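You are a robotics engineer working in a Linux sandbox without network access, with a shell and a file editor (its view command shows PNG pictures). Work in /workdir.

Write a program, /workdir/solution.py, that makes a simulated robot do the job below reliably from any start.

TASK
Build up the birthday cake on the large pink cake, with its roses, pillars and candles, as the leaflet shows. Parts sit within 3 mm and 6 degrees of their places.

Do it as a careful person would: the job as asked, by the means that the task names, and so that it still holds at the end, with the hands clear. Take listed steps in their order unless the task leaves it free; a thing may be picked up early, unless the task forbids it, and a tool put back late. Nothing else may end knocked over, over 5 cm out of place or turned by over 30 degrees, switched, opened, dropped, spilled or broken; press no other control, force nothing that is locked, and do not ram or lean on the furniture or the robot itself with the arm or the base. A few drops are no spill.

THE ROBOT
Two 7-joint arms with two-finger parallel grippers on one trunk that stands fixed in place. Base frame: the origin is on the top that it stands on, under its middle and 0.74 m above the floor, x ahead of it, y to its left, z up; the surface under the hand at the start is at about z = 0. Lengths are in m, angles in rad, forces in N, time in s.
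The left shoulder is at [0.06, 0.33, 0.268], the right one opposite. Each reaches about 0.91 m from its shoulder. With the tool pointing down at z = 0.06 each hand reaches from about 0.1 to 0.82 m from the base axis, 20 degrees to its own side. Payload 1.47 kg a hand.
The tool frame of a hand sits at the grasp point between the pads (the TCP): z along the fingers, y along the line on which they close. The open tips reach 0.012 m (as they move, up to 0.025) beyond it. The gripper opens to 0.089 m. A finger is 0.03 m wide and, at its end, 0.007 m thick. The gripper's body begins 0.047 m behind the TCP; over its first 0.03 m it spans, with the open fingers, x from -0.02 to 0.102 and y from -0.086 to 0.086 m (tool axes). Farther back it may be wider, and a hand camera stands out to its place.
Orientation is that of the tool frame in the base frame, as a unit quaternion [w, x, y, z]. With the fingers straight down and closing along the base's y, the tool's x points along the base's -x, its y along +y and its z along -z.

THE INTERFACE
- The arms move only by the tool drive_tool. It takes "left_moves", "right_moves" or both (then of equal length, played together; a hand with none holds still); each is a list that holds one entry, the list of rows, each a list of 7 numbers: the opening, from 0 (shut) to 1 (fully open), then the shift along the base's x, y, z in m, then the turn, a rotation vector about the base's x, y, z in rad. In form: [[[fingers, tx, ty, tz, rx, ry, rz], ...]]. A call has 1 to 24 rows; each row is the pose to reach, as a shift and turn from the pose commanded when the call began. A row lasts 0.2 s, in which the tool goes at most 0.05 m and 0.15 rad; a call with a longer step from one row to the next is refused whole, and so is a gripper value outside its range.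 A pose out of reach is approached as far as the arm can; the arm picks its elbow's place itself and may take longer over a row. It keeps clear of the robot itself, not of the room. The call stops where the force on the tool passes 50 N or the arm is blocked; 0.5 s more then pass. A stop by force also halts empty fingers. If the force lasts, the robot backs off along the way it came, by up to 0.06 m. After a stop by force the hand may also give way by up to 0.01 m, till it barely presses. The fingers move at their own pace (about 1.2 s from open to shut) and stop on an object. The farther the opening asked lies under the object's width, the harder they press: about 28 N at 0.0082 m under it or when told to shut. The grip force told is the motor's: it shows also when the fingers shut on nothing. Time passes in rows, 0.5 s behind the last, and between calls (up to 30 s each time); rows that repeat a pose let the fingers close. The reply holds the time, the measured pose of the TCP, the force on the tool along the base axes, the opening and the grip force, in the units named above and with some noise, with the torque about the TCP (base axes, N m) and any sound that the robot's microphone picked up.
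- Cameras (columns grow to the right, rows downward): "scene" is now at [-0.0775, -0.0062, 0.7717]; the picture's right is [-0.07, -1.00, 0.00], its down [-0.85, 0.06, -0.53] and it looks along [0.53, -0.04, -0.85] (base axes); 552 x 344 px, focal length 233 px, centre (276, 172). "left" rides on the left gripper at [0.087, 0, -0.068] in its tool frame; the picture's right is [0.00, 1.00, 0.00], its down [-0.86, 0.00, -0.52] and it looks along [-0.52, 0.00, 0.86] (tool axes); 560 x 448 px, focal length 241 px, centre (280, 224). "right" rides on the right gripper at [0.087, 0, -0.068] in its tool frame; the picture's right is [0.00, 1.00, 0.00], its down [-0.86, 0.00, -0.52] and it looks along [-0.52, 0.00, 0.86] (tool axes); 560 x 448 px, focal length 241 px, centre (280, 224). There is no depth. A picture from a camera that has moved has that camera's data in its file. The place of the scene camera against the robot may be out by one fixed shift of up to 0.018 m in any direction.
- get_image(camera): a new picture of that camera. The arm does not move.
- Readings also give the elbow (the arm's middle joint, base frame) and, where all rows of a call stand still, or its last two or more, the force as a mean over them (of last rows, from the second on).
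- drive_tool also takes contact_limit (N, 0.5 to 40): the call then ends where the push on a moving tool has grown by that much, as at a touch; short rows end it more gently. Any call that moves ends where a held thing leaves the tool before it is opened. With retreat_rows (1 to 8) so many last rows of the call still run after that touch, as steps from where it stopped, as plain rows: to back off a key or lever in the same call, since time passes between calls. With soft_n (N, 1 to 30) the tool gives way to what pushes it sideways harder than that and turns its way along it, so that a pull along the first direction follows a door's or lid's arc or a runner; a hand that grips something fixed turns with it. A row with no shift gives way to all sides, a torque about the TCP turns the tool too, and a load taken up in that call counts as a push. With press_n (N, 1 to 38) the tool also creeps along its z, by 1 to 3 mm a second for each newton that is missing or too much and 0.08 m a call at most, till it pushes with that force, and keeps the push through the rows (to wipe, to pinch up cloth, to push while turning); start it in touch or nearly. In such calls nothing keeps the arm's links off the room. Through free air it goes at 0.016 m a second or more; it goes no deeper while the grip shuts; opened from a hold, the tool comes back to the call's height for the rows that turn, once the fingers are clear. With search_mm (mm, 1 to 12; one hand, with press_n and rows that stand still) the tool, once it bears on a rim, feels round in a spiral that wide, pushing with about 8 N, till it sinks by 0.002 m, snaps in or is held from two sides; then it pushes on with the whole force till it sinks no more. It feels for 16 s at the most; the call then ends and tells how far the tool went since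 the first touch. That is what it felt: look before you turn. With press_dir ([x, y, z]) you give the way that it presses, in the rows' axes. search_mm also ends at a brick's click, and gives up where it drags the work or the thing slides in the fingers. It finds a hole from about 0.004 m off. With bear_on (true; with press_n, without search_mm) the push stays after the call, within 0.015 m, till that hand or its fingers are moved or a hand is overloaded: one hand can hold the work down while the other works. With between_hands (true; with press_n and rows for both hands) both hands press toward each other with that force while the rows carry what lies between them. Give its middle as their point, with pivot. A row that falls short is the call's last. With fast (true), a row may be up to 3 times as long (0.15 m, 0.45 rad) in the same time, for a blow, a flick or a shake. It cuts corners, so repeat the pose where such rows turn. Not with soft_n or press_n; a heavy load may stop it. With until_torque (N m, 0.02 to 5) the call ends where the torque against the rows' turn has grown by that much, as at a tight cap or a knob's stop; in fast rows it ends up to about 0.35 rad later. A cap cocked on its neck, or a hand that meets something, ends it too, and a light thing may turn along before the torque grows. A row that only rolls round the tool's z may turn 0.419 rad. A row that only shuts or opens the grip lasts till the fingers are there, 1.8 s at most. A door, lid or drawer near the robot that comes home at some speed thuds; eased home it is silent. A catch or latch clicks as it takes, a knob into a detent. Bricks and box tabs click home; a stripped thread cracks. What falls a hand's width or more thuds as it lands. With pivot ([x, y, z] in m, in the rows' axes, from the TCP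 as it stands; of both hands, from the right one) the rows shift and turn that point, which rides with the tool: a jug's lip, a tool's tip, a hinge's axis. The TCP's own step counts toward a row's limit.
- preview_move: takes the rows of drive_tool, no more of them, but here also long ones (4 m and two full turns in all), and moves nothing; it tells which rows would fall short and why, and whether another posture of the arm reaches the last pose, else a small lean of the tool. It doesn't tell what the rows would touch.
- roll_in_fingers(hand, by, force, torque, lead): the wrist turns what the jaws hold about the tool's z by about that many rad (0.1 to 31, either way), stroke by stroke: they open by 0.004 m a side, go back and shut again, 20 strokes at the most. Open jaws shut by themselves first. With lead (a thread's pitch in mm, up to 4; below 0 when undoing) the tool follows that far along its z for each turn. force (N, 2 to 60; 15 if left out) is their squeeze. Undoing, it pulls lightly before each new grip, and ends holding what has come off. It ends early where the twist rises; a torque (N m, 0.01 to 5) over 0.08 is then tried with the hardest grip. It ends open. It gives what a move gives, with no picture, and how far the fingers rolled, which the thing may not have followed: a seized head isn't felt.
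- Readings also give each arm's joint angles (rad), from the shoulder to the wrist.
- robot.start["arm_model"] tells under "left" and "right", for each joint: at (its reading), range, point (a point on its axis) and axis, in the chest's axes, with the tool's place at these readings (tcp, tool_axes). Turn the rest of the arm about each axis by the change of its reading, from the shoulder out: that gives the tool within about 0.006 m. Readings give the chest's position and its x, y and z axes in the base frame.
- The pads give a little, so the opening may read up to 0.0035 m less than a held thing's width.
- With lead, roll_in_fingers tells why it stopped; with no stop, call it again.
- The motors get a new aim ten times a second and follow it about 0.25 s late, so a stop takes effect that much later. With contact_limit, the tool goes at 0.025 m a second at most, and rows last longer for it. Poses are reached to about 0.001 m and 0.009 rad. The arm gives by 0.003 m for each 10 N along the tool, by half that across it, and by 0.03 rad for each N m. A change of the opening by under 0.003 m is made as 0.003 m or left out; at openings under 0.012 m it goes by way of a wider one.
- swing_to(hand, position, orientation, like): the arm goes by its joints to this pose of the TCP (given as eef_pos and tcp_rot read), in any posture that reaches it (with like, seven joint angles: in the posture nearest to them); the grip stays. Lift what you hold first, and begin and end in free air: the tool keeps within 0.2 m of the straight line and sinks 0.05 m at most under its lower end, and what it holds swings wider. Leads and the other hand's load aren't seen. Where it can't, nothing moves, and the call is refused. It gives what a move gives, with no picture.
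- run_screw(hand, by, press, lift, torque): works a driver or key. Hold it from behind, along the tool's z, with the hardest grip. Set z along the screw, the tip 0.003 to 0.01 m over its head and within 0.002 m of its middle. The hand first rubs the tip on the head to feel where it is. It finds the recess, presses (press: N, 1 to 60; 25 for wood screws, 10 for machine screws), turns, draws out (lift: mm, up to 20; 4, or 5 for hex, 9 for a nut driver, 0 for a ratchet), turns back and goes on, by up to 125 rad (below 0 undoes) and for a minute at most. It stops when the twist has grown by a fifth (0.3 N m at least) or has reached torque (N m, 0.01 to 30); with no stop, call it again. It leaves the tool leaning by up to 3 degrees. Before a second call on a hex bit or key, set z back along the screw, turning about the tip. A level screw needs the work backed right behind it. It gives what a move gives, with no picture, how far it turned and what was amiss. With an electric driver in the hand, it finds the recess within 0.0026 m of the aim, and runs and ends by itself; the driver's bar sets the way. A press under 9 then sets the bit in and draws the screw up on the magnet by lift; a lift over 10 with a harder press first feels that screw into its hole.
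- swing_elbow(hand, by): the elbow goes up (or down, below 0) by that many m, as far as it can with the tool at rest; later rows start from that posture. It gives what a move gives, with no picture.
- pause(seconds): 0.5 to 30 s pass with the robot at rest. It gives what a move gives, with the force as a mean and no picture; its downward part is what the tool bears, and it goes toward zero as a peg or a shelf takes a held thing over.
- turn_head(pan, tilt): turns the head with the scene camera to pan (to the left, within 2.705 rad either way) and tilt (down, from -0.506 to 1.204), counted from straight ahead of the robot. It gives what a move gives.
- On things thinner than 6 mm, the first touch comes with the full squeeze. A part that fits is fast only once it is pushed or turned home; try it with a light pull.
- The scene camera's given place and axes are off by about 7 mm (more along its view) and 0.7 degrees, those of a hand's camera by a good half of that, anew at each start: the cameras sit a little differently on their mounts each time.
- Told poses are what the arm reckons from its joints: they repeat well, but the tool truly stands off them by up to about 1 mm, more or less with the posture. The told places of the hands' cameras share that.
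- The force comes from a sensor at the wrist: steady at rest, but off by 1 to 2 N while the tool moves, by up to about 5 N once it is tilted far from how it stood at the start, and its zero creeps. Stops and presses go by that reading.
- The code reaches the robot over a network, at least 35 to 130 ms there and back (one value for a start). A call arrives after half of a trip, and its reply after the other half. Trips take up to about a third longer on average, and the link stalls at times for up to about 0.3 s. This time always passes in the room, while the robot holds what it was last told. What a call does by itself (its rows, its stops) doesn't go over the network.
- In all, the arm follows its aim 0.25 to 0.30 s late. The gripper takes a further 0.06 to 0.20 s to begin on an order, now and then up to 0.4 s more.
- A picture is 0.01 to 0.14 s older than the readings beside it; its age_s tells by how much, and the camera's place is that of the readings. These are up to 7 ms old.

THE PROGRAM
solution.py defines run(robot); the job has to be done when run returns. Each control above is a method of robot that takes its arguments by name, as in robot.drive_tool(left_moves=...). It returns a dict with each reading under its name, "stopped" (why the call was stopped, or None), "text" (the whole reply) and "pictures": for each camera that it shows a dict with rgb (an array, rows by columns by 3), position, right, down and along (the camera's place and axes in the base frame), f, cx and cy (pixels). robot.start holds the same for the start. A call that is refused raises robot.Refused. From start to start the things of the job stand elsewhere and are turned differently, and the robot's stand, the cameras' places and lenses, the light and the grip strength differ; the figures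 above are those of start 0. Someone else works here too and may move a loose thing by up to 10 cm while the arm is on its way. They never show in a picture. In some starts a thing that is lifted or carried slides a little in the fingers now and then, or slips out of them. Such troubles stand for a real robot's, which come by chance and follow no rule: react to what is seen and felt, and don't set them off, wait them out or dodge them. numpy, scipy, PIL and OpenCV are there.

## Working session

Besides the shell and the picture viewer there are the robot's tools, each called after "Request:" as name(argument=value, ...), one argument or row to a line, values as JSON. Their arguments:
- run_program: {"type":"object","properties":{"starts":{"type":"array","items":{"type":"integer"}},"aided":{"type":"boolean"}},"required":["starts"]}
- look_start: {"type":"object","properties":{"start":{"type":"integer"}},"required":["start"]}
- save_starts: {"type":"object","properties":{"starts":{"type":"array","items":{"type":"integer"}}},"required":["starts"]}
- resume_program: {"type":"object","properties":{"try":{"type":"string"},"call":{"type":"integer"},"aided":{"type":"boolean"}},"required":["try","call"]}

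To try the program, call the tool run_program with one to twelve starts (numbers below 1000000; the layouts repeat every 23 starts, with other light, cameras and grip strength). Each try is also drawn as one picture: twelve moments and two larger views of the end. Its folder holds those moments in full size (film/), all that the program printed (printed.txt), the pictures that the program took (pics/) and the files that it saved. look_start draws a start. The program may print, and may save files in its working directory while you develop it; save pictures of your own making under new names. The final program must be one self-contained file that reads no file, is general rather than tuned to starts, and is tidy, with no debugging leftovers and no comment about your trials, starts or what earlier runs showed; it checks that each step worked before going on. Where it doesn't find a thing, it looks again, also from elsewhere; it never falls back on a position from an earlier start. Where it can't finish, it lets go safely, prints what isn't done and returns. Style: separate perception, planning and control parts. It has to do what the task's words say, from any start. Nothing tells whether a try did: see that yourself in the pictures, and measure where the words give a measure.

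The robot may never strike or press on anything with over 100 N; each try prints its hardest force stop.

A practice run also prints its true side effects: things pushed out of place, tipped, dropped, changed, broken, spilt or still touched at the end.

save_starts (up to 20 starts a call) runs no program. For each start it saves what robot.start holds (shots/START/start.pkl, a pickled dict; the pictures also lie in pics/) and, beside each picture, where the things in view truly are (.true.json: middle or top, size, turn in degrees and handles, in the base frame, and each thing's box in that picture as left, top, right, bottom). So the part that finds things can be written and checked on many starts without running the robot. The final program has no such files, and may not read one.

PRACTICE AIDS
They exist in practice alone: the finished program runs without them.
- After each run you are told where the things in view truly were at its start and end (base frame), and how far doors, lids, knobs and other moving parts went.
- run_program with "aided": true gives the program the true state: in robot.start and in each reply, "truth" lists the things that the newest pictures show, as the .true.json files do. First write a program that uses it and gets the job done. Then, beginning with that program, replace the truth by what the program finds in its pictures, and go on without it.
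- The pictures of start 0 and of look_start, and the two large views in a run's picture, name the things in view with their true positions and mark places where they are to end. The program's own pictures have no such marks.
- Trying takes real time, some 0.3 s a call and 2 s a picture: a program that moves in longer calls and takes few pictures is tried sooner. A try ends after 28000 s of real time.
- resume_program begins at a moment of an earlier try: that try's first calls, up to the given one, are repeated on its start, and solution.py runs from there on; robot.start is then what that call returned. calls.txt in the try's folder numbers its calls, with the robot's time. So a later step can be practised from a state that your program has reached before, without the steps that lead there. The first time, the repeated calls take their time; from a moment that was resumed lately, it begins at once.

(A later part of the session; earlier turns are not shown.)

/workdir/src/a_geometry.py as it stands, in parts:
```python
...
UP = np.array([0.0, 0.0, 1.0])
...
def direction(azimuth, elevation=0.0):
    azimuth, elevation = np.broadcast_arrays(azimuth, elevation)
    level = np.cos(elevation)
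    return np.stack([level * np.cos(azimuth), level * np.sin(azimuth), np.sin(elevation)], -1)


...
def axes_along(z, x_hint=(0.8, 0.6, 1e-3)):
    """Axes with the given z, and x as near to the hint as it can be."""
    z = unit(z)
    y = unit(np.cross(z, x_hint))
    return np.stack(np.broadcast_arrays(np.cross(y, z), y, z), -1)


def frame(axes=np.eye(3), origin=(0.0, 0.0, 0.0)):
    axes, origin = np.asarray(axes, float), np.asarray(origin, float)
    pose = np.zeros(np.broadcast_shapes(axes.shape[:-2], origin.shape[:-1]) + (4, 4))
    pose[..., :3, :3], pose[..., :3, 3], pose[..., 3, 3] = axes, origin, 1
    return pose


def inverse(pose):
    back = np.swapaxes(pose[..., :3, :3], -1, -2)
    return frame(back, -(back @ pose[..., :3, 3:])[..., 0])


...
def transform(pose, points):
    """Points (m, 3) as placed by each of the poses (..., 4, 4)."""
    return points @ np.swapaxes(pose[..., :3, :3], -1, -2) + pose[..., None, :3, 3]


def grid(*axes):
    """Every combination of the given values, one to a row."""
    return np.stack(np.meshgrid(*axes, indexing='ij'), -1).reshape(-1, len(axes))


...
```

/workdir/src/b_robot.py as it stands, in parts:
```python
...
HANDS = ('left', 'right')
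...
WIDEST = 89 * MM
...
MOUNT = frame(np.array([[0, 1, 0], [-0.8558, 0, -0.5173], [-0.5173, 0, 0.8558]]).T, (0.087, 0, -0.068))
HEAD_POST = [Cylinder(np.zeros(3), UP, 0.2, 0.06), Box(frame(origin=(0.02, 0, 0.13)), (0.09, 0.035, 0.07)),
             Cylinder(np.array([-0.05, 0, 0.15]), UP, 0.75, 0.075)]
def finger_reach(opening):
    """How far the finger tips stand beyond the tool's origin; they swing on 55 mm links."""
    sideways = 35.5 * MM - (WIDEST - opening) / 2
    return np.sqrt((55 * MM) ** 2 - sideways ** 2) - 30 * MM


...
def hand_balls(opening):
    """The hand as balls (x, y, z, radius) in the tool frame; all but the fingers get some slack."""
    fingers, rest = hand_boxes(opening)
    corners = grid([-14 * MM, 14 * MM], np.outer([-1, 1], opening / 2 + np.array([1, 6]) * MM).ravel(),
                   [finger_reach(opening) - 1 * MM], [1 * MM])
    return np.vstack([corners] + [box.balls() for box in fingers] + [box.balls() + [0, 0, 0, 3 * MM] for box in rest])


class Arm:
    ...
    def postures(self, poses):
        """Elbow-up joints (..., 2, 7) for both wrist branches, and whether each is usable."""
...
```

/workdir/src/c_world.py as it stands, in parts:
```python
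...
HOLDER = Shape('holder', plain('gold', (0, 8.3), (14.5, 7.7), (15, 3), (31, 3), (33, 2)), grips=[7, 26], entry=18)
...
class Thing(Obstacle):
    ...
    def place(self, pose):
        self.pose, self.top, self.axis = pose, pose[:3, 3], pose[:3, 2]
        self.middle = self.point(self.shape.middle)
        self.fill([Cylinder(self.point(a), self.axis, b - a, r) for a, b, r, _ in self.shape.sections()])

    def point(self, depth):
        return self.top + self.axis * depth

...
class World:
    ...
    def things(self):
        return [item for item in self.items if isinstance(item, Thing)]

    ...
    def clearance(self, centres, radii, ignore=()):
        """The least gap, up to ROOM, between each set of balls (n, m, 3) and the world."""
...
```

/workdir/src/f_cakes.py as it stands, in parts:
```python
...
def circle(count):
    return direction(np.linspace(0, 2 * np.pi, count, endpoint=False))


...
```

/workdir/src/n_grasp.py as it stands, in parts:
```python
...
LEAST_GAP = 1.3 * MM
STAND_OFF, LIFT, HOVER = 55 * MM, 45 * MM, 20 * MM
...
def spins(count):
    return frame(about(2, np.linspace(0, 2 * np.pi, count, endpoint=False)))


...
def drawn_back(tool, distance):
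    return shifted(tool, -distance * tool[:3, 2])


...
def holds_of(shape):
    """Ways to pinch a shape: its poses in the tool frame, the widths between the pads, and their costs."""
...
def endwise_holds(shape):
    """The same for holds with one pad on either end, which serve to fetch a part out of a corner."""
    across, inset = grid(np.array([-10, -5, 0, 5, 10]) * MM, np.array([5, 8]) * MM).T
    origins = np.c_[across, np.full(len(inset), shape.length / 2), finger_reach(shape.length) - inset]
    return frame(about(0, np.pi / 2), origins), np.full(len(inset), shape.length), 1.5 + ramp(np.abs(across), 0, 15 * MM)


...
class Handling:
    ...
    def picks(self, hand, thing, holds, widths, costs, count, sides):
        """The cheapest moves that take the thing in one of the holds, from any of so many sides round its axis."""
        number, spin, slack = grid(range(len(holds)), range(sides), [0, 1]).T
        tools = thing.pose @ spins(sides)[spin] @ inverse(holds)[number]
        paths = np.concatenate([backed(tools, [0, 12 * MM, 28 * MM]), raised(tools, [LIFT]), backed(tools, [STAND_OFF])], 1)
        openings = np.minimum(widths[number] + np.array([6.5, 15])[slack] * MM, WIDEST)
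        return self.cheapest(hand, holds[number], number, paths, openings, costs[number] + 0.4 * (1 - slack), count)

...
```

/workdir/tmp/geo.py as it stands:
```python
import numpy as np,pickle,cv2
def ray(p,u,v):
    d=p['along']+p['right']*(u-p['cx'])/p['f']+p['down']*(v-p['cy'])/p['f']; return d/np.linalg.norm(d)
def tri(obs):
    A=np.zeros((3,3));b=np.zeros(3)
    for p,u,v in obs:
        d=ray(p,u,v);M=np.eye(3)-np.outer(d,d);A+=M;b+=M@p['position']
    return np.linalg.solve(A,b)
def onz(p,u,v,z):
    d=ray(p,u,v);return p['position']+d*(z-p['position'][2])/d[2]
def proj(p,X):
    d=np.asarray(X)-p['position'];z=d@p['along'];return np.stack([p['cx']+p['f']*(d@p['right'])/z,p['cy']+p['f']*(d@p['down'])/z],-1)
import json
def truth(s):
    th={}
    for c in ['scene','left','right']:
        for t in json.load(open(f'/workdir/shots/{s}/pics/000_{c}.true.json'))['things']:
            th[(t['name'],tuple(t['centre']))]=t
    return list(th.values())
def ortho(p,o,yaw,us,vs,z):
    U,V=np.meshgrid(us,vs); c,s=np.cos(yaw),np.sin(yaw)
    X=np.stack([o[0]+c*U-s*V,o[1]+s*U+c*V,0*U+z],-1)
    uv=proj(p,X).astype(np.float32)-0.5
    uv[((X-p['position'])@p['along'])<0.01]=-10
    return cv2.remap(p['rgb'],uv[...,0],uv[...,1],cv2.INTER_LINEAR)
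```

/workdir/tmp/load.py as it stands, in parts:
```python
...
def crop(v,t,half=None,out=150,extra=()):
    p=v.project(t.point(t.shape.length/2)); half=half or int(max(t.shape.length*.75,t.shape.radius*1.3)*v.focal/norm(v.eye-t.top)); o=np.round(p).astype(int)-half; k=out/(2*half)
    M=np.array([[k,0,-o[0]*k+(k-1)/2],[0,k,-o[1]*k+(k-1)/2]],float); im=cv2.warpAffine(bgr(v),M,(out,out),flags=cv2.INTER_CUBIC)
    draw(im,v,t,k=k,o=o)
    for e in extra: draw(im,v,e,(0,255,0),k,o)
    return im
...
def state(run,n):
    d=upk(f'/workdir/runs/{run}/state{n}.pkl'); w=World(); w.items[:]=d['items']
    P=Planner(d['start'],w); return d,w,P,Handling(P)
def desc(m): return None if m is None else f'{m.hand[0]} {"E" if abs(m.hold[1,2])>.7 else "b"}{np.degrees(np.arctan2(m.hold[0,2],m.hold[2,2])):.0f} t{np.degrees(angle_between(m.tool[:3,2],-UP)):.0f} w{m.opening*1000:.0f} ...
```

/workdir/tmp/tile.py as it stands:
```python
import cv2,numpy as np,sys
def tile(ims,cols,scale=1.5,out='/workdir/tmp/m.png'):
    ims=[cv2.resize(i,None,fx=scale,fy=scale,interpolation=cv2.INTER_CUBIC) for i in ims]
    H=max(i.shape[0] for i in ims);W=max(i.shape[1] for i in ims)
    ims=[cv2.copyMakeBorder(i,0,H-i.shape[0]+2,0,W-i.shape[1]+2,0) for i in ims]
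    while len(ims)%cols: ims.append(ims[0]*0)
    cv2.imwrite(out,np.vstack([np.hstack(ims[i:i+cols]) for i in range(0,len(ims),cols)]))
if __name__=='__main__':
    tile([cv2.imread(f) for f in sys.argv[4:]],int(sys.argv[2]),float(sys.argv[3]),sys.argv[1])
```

View /workdir/tmp/m.png

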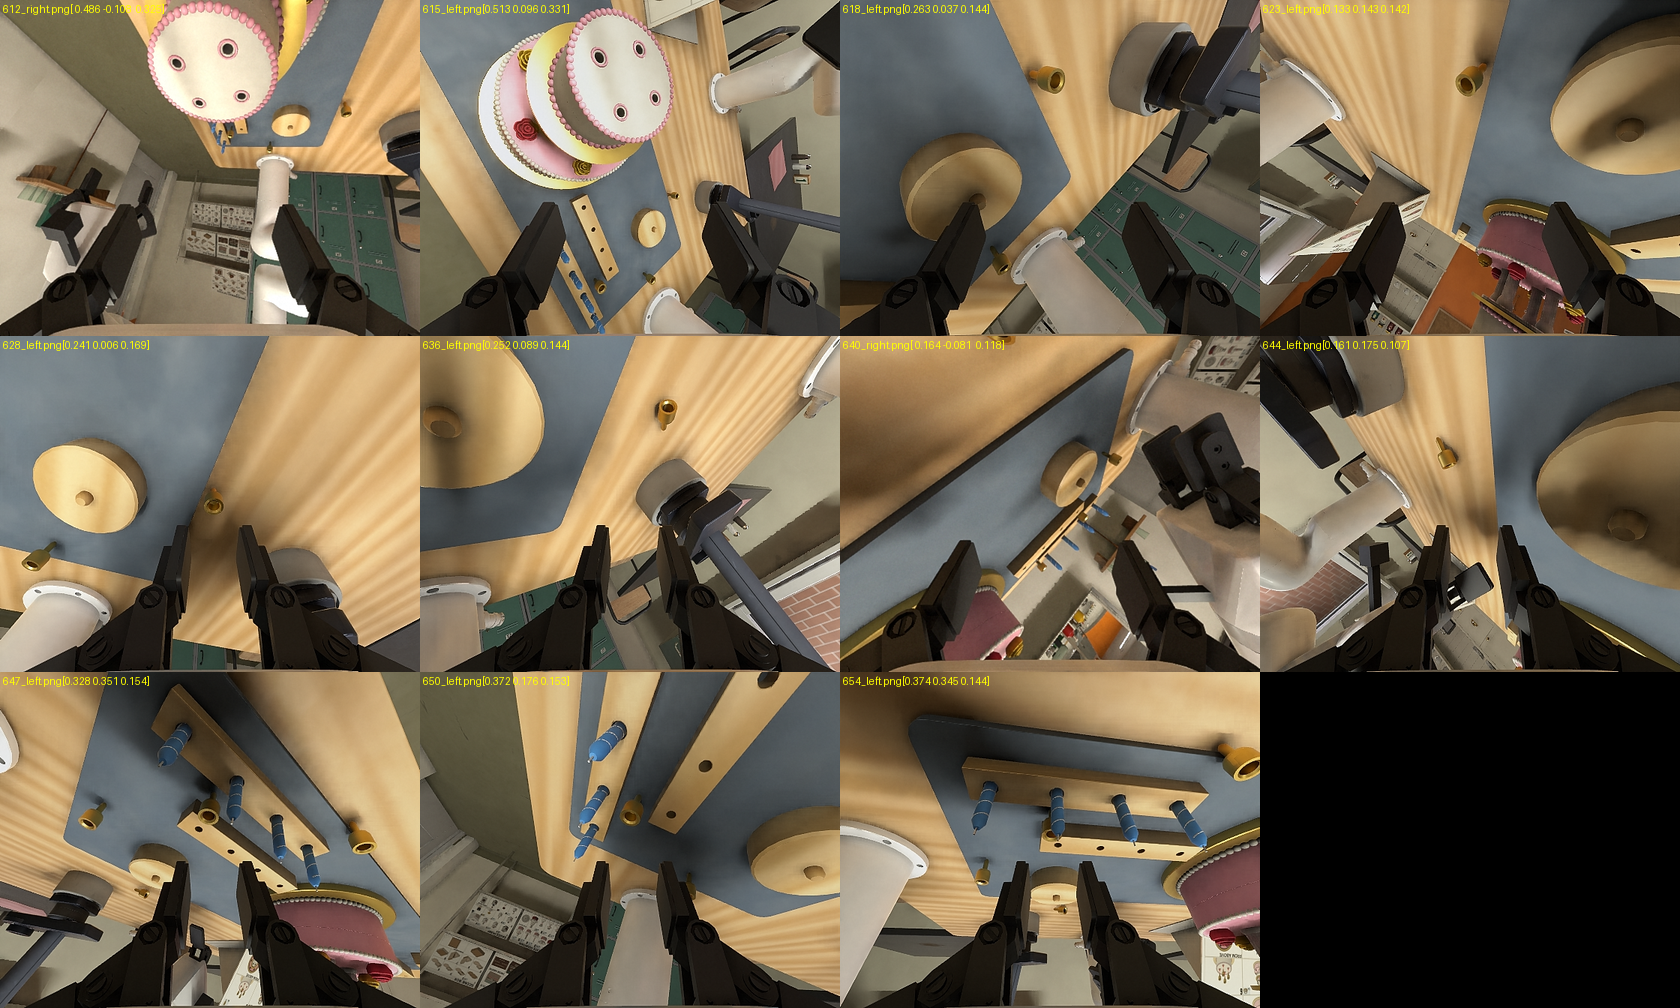

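```bash
cd /workdir; grep STATE runs/019_start14/log.txt | tail -n 12; sed -n 1,200p src/c_world.py
```

```text
== STATE 408 pillar 1 t=590.0 rt=957
== STATE 448 plate 1 t=641.9 rt=1046
== STATE 501 small cake 1 t=708.0 rt=1139
== STATE 551 holder 4 t=805.2 rt=1293
== STATE 585 holder 3 t=854.8 rt=1363
== STATE 622 holder 2 t=902.4 rt=1437
== STATE 656 holder 1 t=948.5 rt=1510
== STATE 697 candle 4 t=1003.8 rt=1607
== STATE 730 candle 3 t=1047.9 rt=1672
== STATE 767 candle 2 t=1097.4 rt=1741
== STATE 802 candle 1 t=1143.9 rt=1835
== STATE 846 end t=1199.7 rt=1925
# ======================================================================================
# Models: the things of the job
# ======================================================================================

class Shape:
    """A body of revolution. Its frame lies in the middle of its top, with z down its axis.

    The profile lists (depth, radius, colour of the surface that follows), and the holes in
    its top are (x, y, radius), all in millimetres. A part is pinched at one of the depths in
    `grips`, and its lowest end goes into its seat by the length `entry`; `feet` may stand out below the body.
    """

    def __init__(self, name, profile, holes=(), grips=(), entry=0, feet=0):
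        self.name, self.grips, self.entry, self.feet = name, np.array(grips) * MM, entry * MM, feet * MM
        self.depths, self.radii = np.array([row[:2] for row in profile], float).T * MM
        self.colours = [row[2] for row in profile]
        self.length, self.radius = self.depths[-1], self.radii.max()
        levels = np.linspace(0, self.length, 100)
        self.middle = np.average(levels, weights=self.radius_at(levels) ** 2)
        holes = np.array(holes, float).reshape(-1, 3) * MM
        self.holes, self.bores = holes * [1, 1, 0], holes[:, 2]

    def radius_at(self, depths):
        return np.interp(depths, self.depths, self.radii, 0, 0)

    def reversed(self, pose):
        """The pose turned end for end."""
        return pose @ frame(about(0, np.pi), UP * 2 * self.middle)

    def balls(self, pose):
        """Balls (x, y, z, radius) that roughly fill the body at a pose."""
        found = []
        for start, end, radius, _ in self.sections():
            size = min(radius, 9 * MM)
            across = np.linspace(size - radius, radius - size, int(np.ceil(radius / size * 1.5 - 0.5)))
            centres = grid(across, across, np.linspace(start, end, 2 + int((end - start) / size)))
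            centres = centres[norm(centres[:, :2]) < radius - size / 2]
            found.append(np.c_[transform(pose, centres), np.full(len(centres), size)])
        return np.vstack(found)

    def sections(self):
        """Cylinders (from, to, radius, colour) that cover the body."""
        found = []
        for i in np.flatnonzero(np.diff(self.depths) > 0):
            start, end, radius = self.depths[i], self.depths[i + 1], self.radii[i:i + 2].max()
            if found and abs(found[-1][2] - radius) < 1.3 * MM:
                start, radius = found[-1][0], max(radius, found.pop()[2])
            found.append((start, end, radius, self.colours[i]))
        return found


def rose(colour):
    head = [(0, 2.5), (1, 5), (3.2, 7.7), (6.6, 11), (14, 11), (17, 8.2)]
    stem = [(17, 2.9), (34, 2.9), (37, 1.7)]
    return Shape(colour + ' rose', [(*row, colour) for row in head] + [(*row, 'white') for row in stem],
                 grips=[10, 29], entry=20)


def plain(colour, *profile):
    return [(*row, colour) for row in profile]


def ring_of_holes(count, radius, first, bore):
    return [(*(radius * direction(np.radians(first + 360 * i / count)))[:2], bore) for i in range(count)]


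ROSES = {colour: rose(colour) for colour in ('red', 'yellow')}
PILLAR = Shape('pillar', plain('white', (0, 11.3), (5, 11.3), (12, 8.6), (45, 8.6), (46, 11.3), (50, 11.3),
                               (50, 4.8), (66, 4.8), (72, 1.8)), grips=[3, 22, 33, 48, 61], entry=22)
HOLDER = Shape('holder', plain('gold', (0, 8.3), (14.5, 7.7), (15, 3), (31, 3), (33, 2)), grips=[7, 26], entry=18)
CANDLE = Shape('candle', plain('blue', (0, 2.5), (4, 4.5), (55, 4.5), (57, 3.5)), grips=[14, 24], entry=12)
PLATE = Shape('plate', plain('white', (0, 3), (3, 6), (25, 6), (25, 55.5), (30, 55.5)), grips=[9, 14], entry=9, feet=9)
FOOT = Shape('foot', plain('white', (0, 5), (5, 4.6), (9, 2.5)))
BIG_CAKE = Shape('large cake', plain('pink', (0, 97), (73, 97)) + plain('gold', (73, 115), (77, 115)),
                 ring_of_holes(6, 75, 0, 3.7) + ring_of_holes(4, 40, 45, 5.6))
SMALL_CAKE = Shape('small cake', plain('white', (0, 53), (51, 53)) + plain('gold', (51, 72), (55, 72)),
                   ring_of_holes(4, 30, 45, 3.7), entry=25)

# The grey board, seen from below. Its racks are (x of each hole, y, height above the table, bore).
MAT_HALF = np.array([0.42, 0.15, 0.005])
MAT_TOP = 2 * MAT_HALF[2]
RACKS = [(range(-375, -264, 55), 110, 32, 3.7), (range(-375, -264, 55), 50, 32, 3.7),
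         (range(-365, -199, 55), -110, 34, 5.6), (range(170, 306, 45), 55, 30, 3.7),
         (range(215, 366, 50), 115, 26, 5.0)]
BOARD = Shape('board', plain('grey', (0, 1), (32, 1)), [(x, y, bore) for xs, y, _, bore in RACKS[:4] for x in xs])
STAND_PLACE, STAND_RADIUS, STAND_TOP = np.array([0.29, -0.06, 0]), 36 * MM, 38 * MM

# The leaflet: a sheet on a stand. It leans back by the first angle, or by the second if it lies on its back.
SHEET_HALF = np.array([0, 0.21, 0.1485])
SHEET_LEANS = np.radians([26.8, 50.7])

FEET = BIG_CAKE.holes[6:] + UP * PLATE.length
BASE = frame(origin=UP * SMALL_CAKE.length)
PLATFORMS = ('board', BIG_CAKE.name, PLATE.name, SMALL_CAKE.name)


def upright(origin, yaw=0.0):
    """The pose of a shape that stands with its top at the origin."""
    return frame(about(2, yaw) @ about(0, np.pi), origin)


class Obstacle:
    """Anything that the arms keep clear of."""

    def __init__(self, name, solids, colour=None):
        self.name, self.colour = name, colour
        self.fill(solids)

    def solids_of(self, *colours):
        return self.solids if self.colour in colours else []

    def fill(self, solids):
        self.solids = solids
        self.centre = np.mean([solid.centre for solid in solids], 0)
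        self.reach = max(norm(solid.centre - self.centre) + solid.reach for solid in solids)
        self.summit = max(99 - solid.distance(solid.centre * [1, 1, 0] + 99 * UP) for solid in solids)

    def distance(self, points):
        return np.min([solid.distance(points) for solid in self.solids], 0)


class Thing(Obstacle):
    """A thing of the job, with its shape and its pose."""

    def __init__(self, shape, pose):
        self.name, self.shape = shape.name, shape
        self.place(pose)

    def place(self, pose):
        self.pose, self.top, self.axis = pose, pose[:3, 3], pose[:3, 2]
        self.middle = self.point(self.shape.middle)
        self.fill([Cylinder(self.point(a), self.axis, b - a, r) for a, b, r, _ in self.shape.sections()])

    def point(self, depth):
        return self.top + self.axis * depth

    def solids_of(self, *colours):
        return [solid for solid, section in zip(self.solids, self.shape.sections()) if section[3] in colours]

    def holes(self):
        return transform(self.pose, self.shape.holes)


class Seat:
    """The place of a part: its top lies `height` above the top of the host, over one of its holes or its middle."""

    def __init__(self, shape, host, hole, height):
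        self.shape, self.host, self.hole, self.part = shape, host, hole, None
        self.place = frame(origin=(0 if hole is None else host.shape.holes[hole]) - UP * height * MM)

    @property
    def pose(self):
        return self.host.pose @ self.place

    @property
    def mouth(self):
        """Where the part's lowest end goes in."""
        return self.pose[:3, 3] - UP * (self.shape.length + self.shape.feet - self.shape.entry)


def seats_of(cake, small):
    """The seats of all parts, in the leaflet's steps."""
    return [[Seat(ROSES[('red', 'yellow')[hole % 2]], cake, hole, 17) for hole in range(6)],
            [Seat(PILLAR, cake, hole, 50) for hole in range(6, 10)],
            [Seat(PLATE, cake, None, 80)],
            [Seat(SMALL_CAKE, cake, None, 110)],
            [Seat(HOLDER, small, hole, 15) for hole in range(4)],
            [Seat(CANDLE, small, hole, 60) for hole in range(4)]]


def board_at(pose):
    """The board with its racks and the small cake's stand."""
    table = BOARD.length
    blocks = [((0, 0, table - MAT_HALF[2]), MAT_HALF)]
    for xs, y, height, _ in RACKS:
        blocks.append((np.array([np.mean(xs), y, table / MM - height / 2]) * MM,
                       np.array([np.ptp(xs) / 2 + 18, 14.5, height / 2]) * MM))
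    foot = transform(pose, STAND_PLACE[None])[0] * [1, 1, 0]
    solids = [Box(pose @ frame(origin=centre), half) for centre, half in blocks]
    return Obstacle('board', solids + [Cylinder(foot, UP, STAND_TOP, STAND_RADIUS)])


def leaflet_at(sheet):
    """The leaflet with the stand behind it; the sheet's pose lies in its middle, with x the way it faces."""
    ridge = transform(sheet, SHEET_HALF[None] * [0, 0, 1])[0]
    back = -unit(sheet[:3, 0] * [1, 1, 0])
    heel = ridge * [1, 1, 0] + back * 0.06
    rear = frame(axes_along(ridge - heel, back), (ridge + heel) / 2)
    return Obstacle('leaflet', [Box(sheet @ frame(origin=(-3 * MM, 0, 0)), SHEET_HALF + 4 * MM),
                                Box(rear @ frame(origin=(-0.03, 0, -0.02)), (0.03, 0.17, ridge[2] / 2 - 0.02)),
                                Box(frame(axes_along(UP, back), heel - back * 0.09), (0.095, 0.21, 6 * MM))], 'white')


def level_under(points, platforms):
    """The height of the highest platform over or under each point; the table is at 0."""
    level = np.zeros(points.shape[:-1])
    for solid in platforms:
        within = solid.distance(points * [1, 1, 0] + solid.centre * UP) < 0
        level = np.maximum(level, within * (solid.centre[2] + np.ravel(solid.half)[-1]))
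    return level
```

```bash
cd /workdir; cat > tmp/t102.py <<'E'
exec(open('/workdir/tmp/load.py').read())
d,w,P,H=state('019_start14',656)
print(d['start']['chest position'],[ (h,a.shoulder,a.low,a.high) for h,a in P.arms.items()])
sc=d['scout']; placed=[s.part for st in sc['seats'] for s in st if s.part]
t=[x for x in w.things() if x.shape is HOLDER and x not in placed][0]
print(t.middle,t.axis)
def lying(c,yaw):
    ax=direction(yaw,-0.15); return frame(axes_along(ax,UP),np.array([*c,0.0075])-ax*0.0165)
t.place(lying((.114,.017),np.radians(119+180)))
for yaw in (np.radians(-61),np.radians(-150),np.radians(-120),np.radians(180)):
  t.place(lying((.114,.017),yaw))
  holds,widths,costs=map(np.concatenate, zip(holds_of(t.shape), endwise_holds(t.shape)))
  for hand in HANDS:
    t0=time.time(); pk=H.picks(hand,t,holds,widths,costs,10,96); print(np.degrees(yaw),hand,[desc(m) for m in pk],time.time()-t0)
    number, spin = grid(range(len(holds)), range(96)).T
    tools = t.pose @ spins(96)[spin] @ inverse(holds)[number]; op=widths[number]+.0065
    ok=tools[:,2,2]<.1; tools,op=tools[ok],op[ok]
    g=np.zeros(len(tools))
    for o in np.unique(op):
        b=hand_balls(o); r=op==o; g[r]=w.clearance(transform(tools[r],b[:,:3]),b[:,3])
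    ok=g>LEAST_GAP; tools=tools[ok]; q,u=P.arms[hand].postures(tools); print(' free',len(tools),'reachable',u.any(-1).sum())
    if u.any():
        c=P.clearance(hand,q[u],hand_balls(WIDEST)[-40:]); print(' arm clear',(c>.004).sum(),c.max())
E
python3 tmp/t102.py
```

```text
[0.0001, -0.0002, 0.2681] [('left', array([0.06  , 0.3298, 0.2681]), array([-3.0543, -2.0246, -3.0543, -0.0524, -3.0543, -1.6581, -3.0543]), array([3.0543, 2.0595, 3.0543, 3.1591, 3.0543, 3.1067, 3.0543])), ('right', array([ 0.0602, -0.3302,  0.2681]), array([-3.0543, -2.0246, -3.0543, -0.0524, -3.0543, -1.6581, -3.0543]), array([3.0543, 2.0595, 3.0543, 3.1591, 3.0543, 3.1067, 3.0543]))]
[0.4312 0.2144 0.0231] [ 0.  0. -1.]
-61.0 left [] 1.491316795349121
 free 0 reachable 0
-61.0 right [] 1.5376882553100586
 free 0 reachable 0
-150.0 left [] 1.5731697082519531
 free 1 reachable 1
 arm clear 0 0.002009194430689233
-150.0 right [] 1.6998929977416992
 free 1 reachable 0
-119.99999999999999 left [] 1.5533969402313232
 free 0 reachable 0
-119.99999999999999 right [] 1.5187005996704102
 free 0 reachable 0
180.0 left [] 1.5390443801879883
 free 2 reachable 2
 arm clear 1 0.010988427659247735
180.0 right [] 1.6482324600219727
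 free 2 reachable 2
 arm clear 2 0.010728762709296152
```

```bash
cd /workdir; cat > tmp/t103.py <<'E'
exec(open('/workdir/tmp/load.py').read())
d,w,P,H=state('019_start14',551)
for t in w.things():
    if t.shape is HOLDER: print(t.top,t.axis)
for n in ('618_left','623_left','628_left'):
    j=json.load(open(f'runs/036_start152/pics/{n}.json')); C=frame(np.array([j['right'],j['down'],j['along']]).T,j['position']); T=C@inverse(MOUNT)
    print(n,T)
for t in w.things():
    if t.shape is HOLDER and t.top[0]<.2 and t.top[1]<.1:
        print('in tool',inverse(drawn_back(T,-STAND_OFF))@t.pose, finger_reach(.031),finger_reach(.016))
E
python3 tmp/t103.py; grep -n "STATE 551" -A45 runs/019_start14/log.txt | cut -c1-260; python3 - <<'E'
from PIL import Image
M=Image.new('RGB',(1600,800))
for i,(n,c) in enumerate((('618_left',(280,105)),('623_left',(280,105)),('628_left',(284,222)),('636_left',(330,105)))):
    im=Image.open(f'/workdir/runs/036_start152/pics/{n}.png'); M.paste(im.crop((c[0]-50,c[1]-50,c[0]+50,c[1]+50)).resize((400,400),Image.LANCZOS),(400*i,0))
for i,n in enumerate(('618_left','636_left','644_left')):
    im=Image.open(f'/workdir/runs/036_start152/pics/{n}.png'); M.paste(im.resize((500,400),Image.LANCZOS),(500*i,400))
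M.save('/workdir/tmp/m.png')
E
```

```text
[0.2974 0.25   0.0435] [ 0.  0. -1.]
[0.1593 0.0402 0.0328] [ 0.  0. -1.]
[0.1735 0.2335 0.0435] [ 0.  0. -1.]
[0.4312 0.2144 0.0325] [ 0.  0. -1.]
618_left [[ 0.2602 -0.7264 -0.6361  0.1967]
 [-0.9601 -0.2645 -0.0907  0.1144]
 [-0.1024  0.6344 -0.7662  0.1007]
 [ 0.      0.      0.      1.    ]]
623_left [[-0.8519  0.5169  0.0842  0.213 ]
 [ 0.368   0.7052 -0.606   0.0695]
 [-0.3727 -0.4852 -0.7909  0.1202]
 [ 0.      0.      0.      1.    ]]
628_left [[ 0.9189 -0.3943 -0.      0.1608]
 [-0.3943 -0.919   0.0045  0.0407]
 [-0.0018 -0.0041 -1.0001  0.1015]
 [ 0.      0.      0.      1.    ]]
in tool [[ 0.4986  0.8668  0.0018 -0.0011]
 [-0.8668  0.4986  0.0041  0.0013]
 [ 0.0027 -0.0036  1.0001  0.0136]
 [ 0.      0.      0.      1.    ]] 0.024614558498627453 0.024990908339470076
759:== STATE 551 holder 4 t=805.2 rt=1293
760-* inspect holder at [0.297 0.25  0.027] err [-0.6 -0.  -0. ] tilt 0/0
761-   #552 swing_to rt=1295 cpu=0.8 t=807.5  left err=[-0.1 -0.4  0.2] dq=0.10 p=[0.3311, 0.1883, 0.1207] F=[0.3, -0.6, 0.0] w=0.086 q=[0.19, 0.12, 0.1, 2.26, 0.25, 1.4, 1.41]
762-   #553 pause rt=1296 cpu=0.0 t=808.5 seconds=0.5
763-   #554 get_image rt=1297 cpu=0.0 t=None camera=left {'taken': ''}
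764-   #555 swing_to rt=1300 cpu=0.2 t=812.3  left err=[ 0.4 -0.4  0.1] dq=0.02 p=[0.3221, 0.2524, 0.1432] F=[0.2, -0.1, -1.0] w=0.086 q=[0.69, -0.33, 0.01, 2.68, -0.58, 1.19, -1.07]
765-   #556 pause rt=1301 cpu=0.0 t=813.3 seconds=0.5
766-   #557 get_image rt=1302 cpu=0.0 t=None camera=left {'taken': ''}
767-* found holder [0.67]
768-*   -> at [0.298 0.25  0.027] err [-0.2 -0.1 -0. ] tilt 0/0 [554, 557]
769-* plan holder l b0 t0 w31 c0.7 > l b0 t0 w25 c1.7
770-   #558 drive_tool rt=1307 cpu=2.5 t=817.5  left n=1 d=[0. 0. 0.] p=[0.322, 0.2523, 0.1429] F=[0.49, 0.36, -0.88] w=0.0313 q=[0.69, -0.33, 0.02, 2.68, -0.58, 1.19, -1.06]
771-   #559 swing_to rt=1311 cpu=0.0 t=820.8  left err=[ 0.1 -0.4 -0.4] dq=0.01 p=[0.3035, 0.2566, 0.1116] F=[0.8, -0.2, -0.6] w=0.0313 q=[0.29, -0.6, 0.01, 2.94, 0.0, 0.81, 1.2]
772-   #560 pause rt=1311 cpu=0.0 t=821.9 seconds=0.5
773-   #561 get_image rt=1312 cpu=0.0 t=None camera=left {'taken': ''}
774-* check at [0.298 0.25  0.027] err [-0.4 -0.2 -0. ] tilt 0/0 561
775-   #562 drive_tool rt=1314 cpu=0.2 t=823.3  left n=3 d=[ -0.4   0.4 -32.7] p=[0.3025, 0.2575, 0.079] F=[0.3, -0.1, -0.1] w=0.0313 q=[0.29, -0.49, 0.0, 2.98, 0.01, 0.65, 1.19]
776-   #563 drive_tool rt=1316 cpu=0.0 t=825.5 contact_limit=4.0 left n=8 d=[  0.7  -0.6 -22. ] p=[0.3036, 0.2572, 0.0571] F=[0.39, -0.15, 0.2] w=0.0313 q=[0.28, -0.39, 0.0, 3.0, 0.01, 0.53, 1.18]
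777-   #564 drive_tool rt=1318 cpu=0.0 t=826.9  left n=1 d=[0. 0. 0.] p=[0.3037, 0.2572, 0.0572] F=[0.38, -0.11, 0.26] w=0.0169 q=[0.28, -0.39, 0.0, 3.0, 0.01, 0.53, 1.18]
778-   #565 drive_tool rt=1320 cpu=0.0 t=828.1 contact_limit=14.0 left n=3 d=[ 0.  0. 15.] p=[0.3035, 0.2561, 0.0721] F=[0.8, -0.2, -0.7] w=0.0169 q=[0.29, -0.46, 0.01, 2.99, 0.01, 0.61, 1.19]
779-   #566 drive_tool rt=1321 cpu=0.0 t=829.0  left n=2 d=[-0.3  0.8 29.9] p=[0.3031, 0.2575, 0.1017] F=[0.6, -0.3, -0.7] w=0.0169 q=[0.28, -0.57, 0.02, 2.95, 0.01, 0.76, 1.2]
780-   #567 pause rt=1322 cpu=0.0 t=830.1 seconds=0.5
781-   #568 swing_to rt=1326 cpu=0.3 t=832.8  right err=[-0.3  1.1 -0.1] dq=0.10 p=[0.501, -0.2397, 0.2499] F=[-0.5, 0.3, 0.9] w=0.086 q=[0.3, -0.08, -0.09, 2.06, -0.01, 1.16, 1.01]
782-   #569 swing_to rt=1329 cpu=0.0 t=835.1  left err=[ 0.1 -0.6  0.1] dq=0.01 p=[0.4907, 0.0081, 0.2886] F=[0.6, 0.0, -0.2] w=0.0169 q=[0.63, 0.2, 0.01, 1.61, 0.0, 1.32, 1.53]
783-   #570 drive_tool rt=1332 cpu=0.0 t=836.5  left n=4 d=[ -0.1   0.6 -25.1] p=[0.4904, 0.0092, 0.2632] F=[0.8, -0.5, -0.1] w=0.0169 q=[0.63, 0.21, 0.01, 1.69, -0.0, 1.25, 1.52]
784-   #571 pause rt=1333 cpu=0.0 t=837.5 seconds=0.5
785-   #572 get_image rt=1334 cpu=0.0 t=None camera=left {'taken': ''}
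786-   #573 swing_to rt=1340 cpu=0.1 t=840.6  right err=[0.1 0.8 0.5] dq=0.01 p=[0.4293, -0.0742, 0.2337] F=[-0.8, 0.5, 0.7] w=0.086 q=[0.18, -0.08, 0.01, 2.35, 1.13, 1.19, -0.89]
787-   #574 pause rt=1342 cpu=0.0 t=841.6 seconds=0.5
788-   #575 get_image rt=1343 cpu=0.0 t=None camera=right {'taken': ''}
789-* offset left 572 [-0.2 -0.2  0.2] 0.56 1.74 d=0.17 el=54
790-* offset right 575 [ 0.1 -0.2 -0.2] 0.56 2.42 d=0.15 el=40
791-* held at [0.484 0.002 0.233] err [-0.6 -0.3  0.3] tilt 1/1 fit 0.53 moved [ 0.2 -0.4  0. ] 1.2
792-   #576 drive_tool rt=1345 cpu=0.3 t=843.6  left n=5 d=[  0.    0.2 -15.7] p=[0.4907, 0.009, 0.248] F=[0.56, -0.09, -0.28] w=0.0169 q=[0.63, 0.2, 0.01, 1.74, -0.0, 1.18, 1.52]
793-   #577 drive_tool rt=1347 cpu=0.0 t=845.0  left n=4 d=[-0.2  0.4 -1.2] p=[0.4906, 0.0103, 0.2466] F=[0.61, -0.26, 0.0] w=0.0169 q=[0.63, 0.2, 0.01, 1.75, -0.0, 1.18, 1.52]
794-   #578 drive_tool rt=1353 cpu=0.0 t=848.6 contact_limit=3.0 left n=15 d=[-0.1 -0.9 -9.8] p=[0.4906, 0.0093, 0.2369] F=[0.78, -0.09, -0.34] w=0.0169 q=[0.63, 0.2, 0.01, 1.77, -0.0, 1.15, 1.52]
795-   #579 drive_tool rt=1355 cpu=0.0 t=850.1 contact_limit=6.5 left n=5 d=[ 0.   0.  -4.1] p=[0.4902, 0.0094, 0.2324] F=[0.59, 0.04, -0.18] w=0.0169 q=[0.63, 0.2, 0.01, 1.78, -0.0, 1.14, 1.52]
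796-* pressed, short -0.4
797-   #580 drive_tool rt=1357 cpu=0.0 t=851.3  left n=1 d=[0. 0. 0.] p=[0.4903, 0.0094, 0.2324] F=[0.56, 0.09, -0.15] w=0.0248 q=[0.63, 0.2, 0.01, 1.78, -0.0, 1.14, 1.52]
798-   #581 drive_tool rt=1358 cpu=0.0 t=852.7  left n=4 d=[ 0.  0. 15.] p=[0.4903, 0.0089, 0.2475] F=[0.7, -0.3, -0.4] w=0.0248 q=[0.63, 0.2, 0.01, 1.74, -0.0, 1.18, 1.52]
799-   #582 drive_tool rt=1360 cpu=0.0 t=853.7  left n=2 d=[-0.1  0.5 47.9] p=[0.4902, 0.0098, 0.2953] F=[0.5, -0.3, -0.8] w=0.0248 q=[0.62, 0.18, 0.02, 1.63, -0.0, 1.31, 1.52]
800-   #583 pause rt=1361 cpu=0.0 t=854.8 seconds=0.5
801-   #584 get_image rt=1362 cpu=0.0 t=None camera=left {'taken': ''}
802-   #585 get_image rt=1363 cpu=0.0 t=None camera=right {'taken': ''}
803-* offset left 584 [-0.1  0.1 -0. ] 0.57 1.33 d=0.19 el=60
804-* offset right 585 [ 0.2 -0.  -0.1] 0.55 1.42 d=0.15 el=40
```

View /workdir/tmp/m.png

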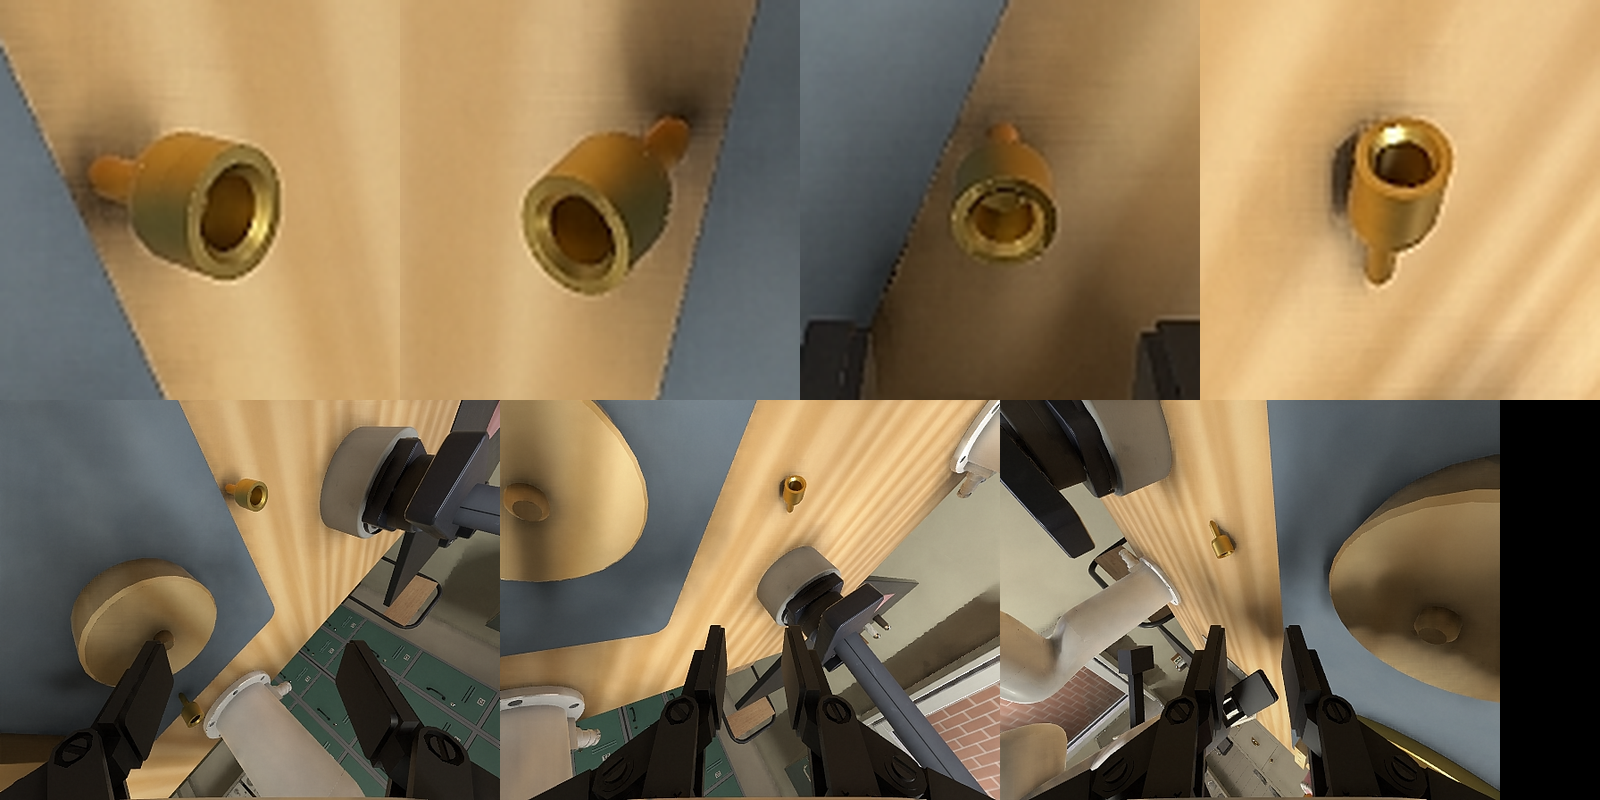

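```bash
cd /workdir; cat > tmp/t104.py <<'E'
exec(open('/workdir/tmp/load.py').read())
from PIL import Image,ImageDraw
names=['618_left','644_left','782_right','776_left','615_left','636_left']
M=Image.new('RGB',(560*3,448*2))
def lines(s):
    if isinstance(s,Box):
        c=[transform(s.pose,(s.half*np.array(g))[None])[0] for g in itertools.product((-1,1),repeat=3)]
        return [np.linspace(c[a],c[b],20) for a in range(8) for b in range(a) if bin(a^b).count('1')==1]
    h=np.ravel(s.half)[-1]; r=s.radius if hasattr(s,'radius') else s.half[0]
    return [s.centre+UP*z+r*np.vstack([circle(40),circle(40)[:1]]) for z in (-h,h)]
for i,n in enumerate(names):
    im=Image.open(f'runs/036_start152/pics/{n}.png').convert('RGB'); j=json.load(open(f'runs/036_start152/pics/{n}.json'))
    R=np.array([j['right'],j['down'],j['along']]); d=ImageDraw.Draw(im)
    for s,col in zip(HEAD_POST,('red','lime','cyan','yellow','magenta')):
        for L in lines(s):
            q=(L-j['position'])@R.T; uv=q[:,:2]/q[:,2:]*j['f']+[j['cx'],j['cy']]
            for a in range(len(L)-1):
                if q[a,2]>.02 and q[a+1,2]>.02: d.line([*uv[a],*uv[a+1]],fill=col)
    d.text((3,3),n+str(np.round(j['position'],3)),fill='yellow')
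    M.paste(im,(560*(i%3),448*(i//3)))
M.save('tmp/m.png')
E
python3 tmp/t104.py; grep -n "class Cylinder" -A25 src/a_geometry.py
```

```text
190:class Cylinder(Solid):
191-    def __init__(self, start, axis, length, radius):
192-        self.half, self.radius = length / 2, radius
193-        super().__init__(frame(axes_along(axis), start + unit(axis) * self.half), np.hypot(self.half, radius))
194-
195-    def excess(self, x, y, z):
196-        return [np.sqrt(x * x + y * y) - self.radius, np.abs(z) - self.half]
197-
198-    def span(self, origin, rays):
199-        square = np.maximum(norm(rays[..., :2]) ** 2, 1e-12)
200-        middle = -(rays[..., :2] @ origin[:2]) / square
201-        half = np.sqrt(np.maximum(middle ** 2 - (origin[:2] @ origin[:2] - self.radius ** 2) / square, 0))
202-        enter, leave = slab(origin[2], rays[..., 2], self.half)
203-        return np.maximum(enter, middle - half), np.minimum(leave, middle + half)
204-
205-
```

View /workdir/tmp/m.png

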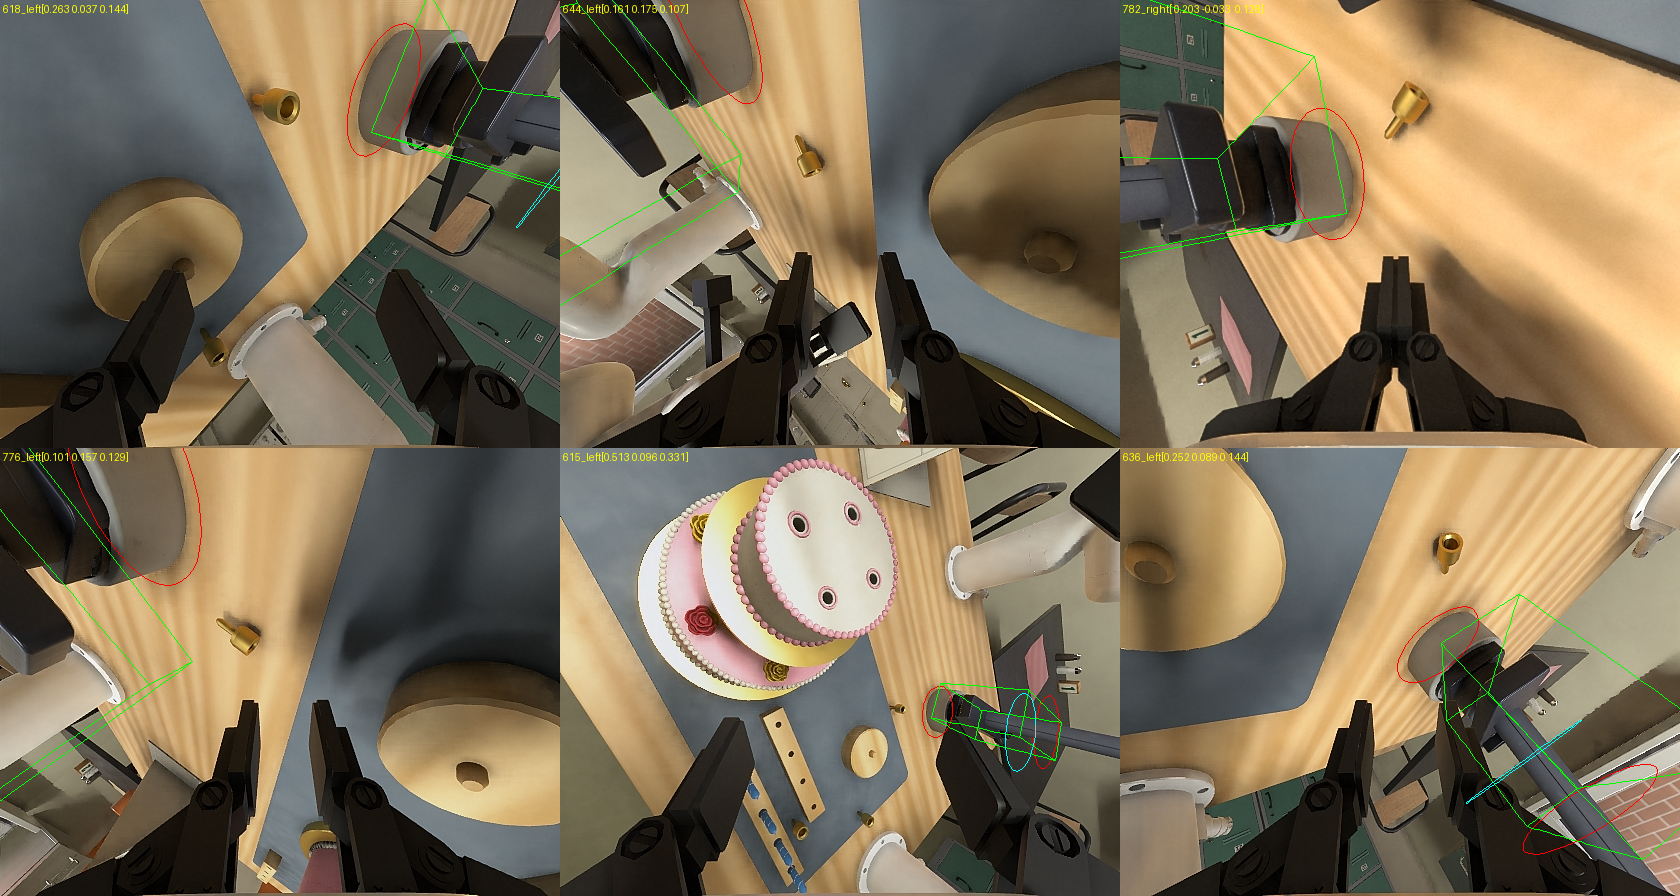

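```bash
cd /workdir; cat > tmp/t105.py <<'E'
exec(open('/workdir/tmp/load.py').read())
from PIL import Image,ImageDraw
POST=eval(sys.argv[1])
names=sys.argv[2:] or ['618_left','644_left','782_right','779_left','615_left','636_left']
M=Image.new('RGB',(560*3,560*2))
def lines(s):
    if isinstance(s,Box):
        c=[transform(s.pose,(s.half*np.array(g))[None])[0] for g in itertools.product((-1,1),repeat=3)]
        return [np.linspace(c[a],c[b],20) for a in range(8) for b in range(a) if bin(a^b).count('1')==1]
    ring=np.vstack([circle(40),circle(40)[:1]])*s.radius
    return [transform(s.pose,ring+UP*z) for z in (-s.half,s.half)]+[transform(s.pose,np.linspace(p-UP*s.half,p+UP*s.half,30)) for p in ring[::10]]
for i,n in enumerate(names):
    if '/' not in n: n='036_start152/pics/'+n
    im=Image.open(f'runs/{n}.png').convert('RGB'); j=json.load(open(f'runs/{n}.json'))
    R=np.array([j['right'],j['down'],j['along']])
    def pr(L):
        q=(L-j['position'])@R.T; return q[:,:2]/q[:,2:]*j['f']+[j['cx'],j['cy']],q[:,2]
    c=np.clip(pr(np.array([[.04,0,.09]]))[0][0],120,[440,328]).astype(int)-120; k=560/240
    im=im.crop((*c,*(c+240))).resize((560,560),Image.LANCZOS).point(lambda v:255*(v/255)**.6); d=ImageDraw.Draw(im)
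    for s,col in zip(POST,('red','lime','cyan','yellow','magenta')):
        for L in lines(s):
            uv,z=pr(L); uv=(uv-c)*k
            for a in range(len(L)-1):
                if z[a]>.02 and z[a+1]>.02: d.line([*uv[a],*uv[a+1]],fill=col)
    d.text((3,3),n+str(np.round(j['position'],3)),fill='yellow')
    M.paste(im,(560*(i%3),560*(i//3)))
M.save('tmp/m.png')
E
python3 tmp/t105.py "[Cylinder(np.zeros(3), UP, 0.04, 0.05), Box(frame(origin=(0.03, 0, 0.11)), (0.06, 0.028, 0.018))]"
```

```text
(no output)
```

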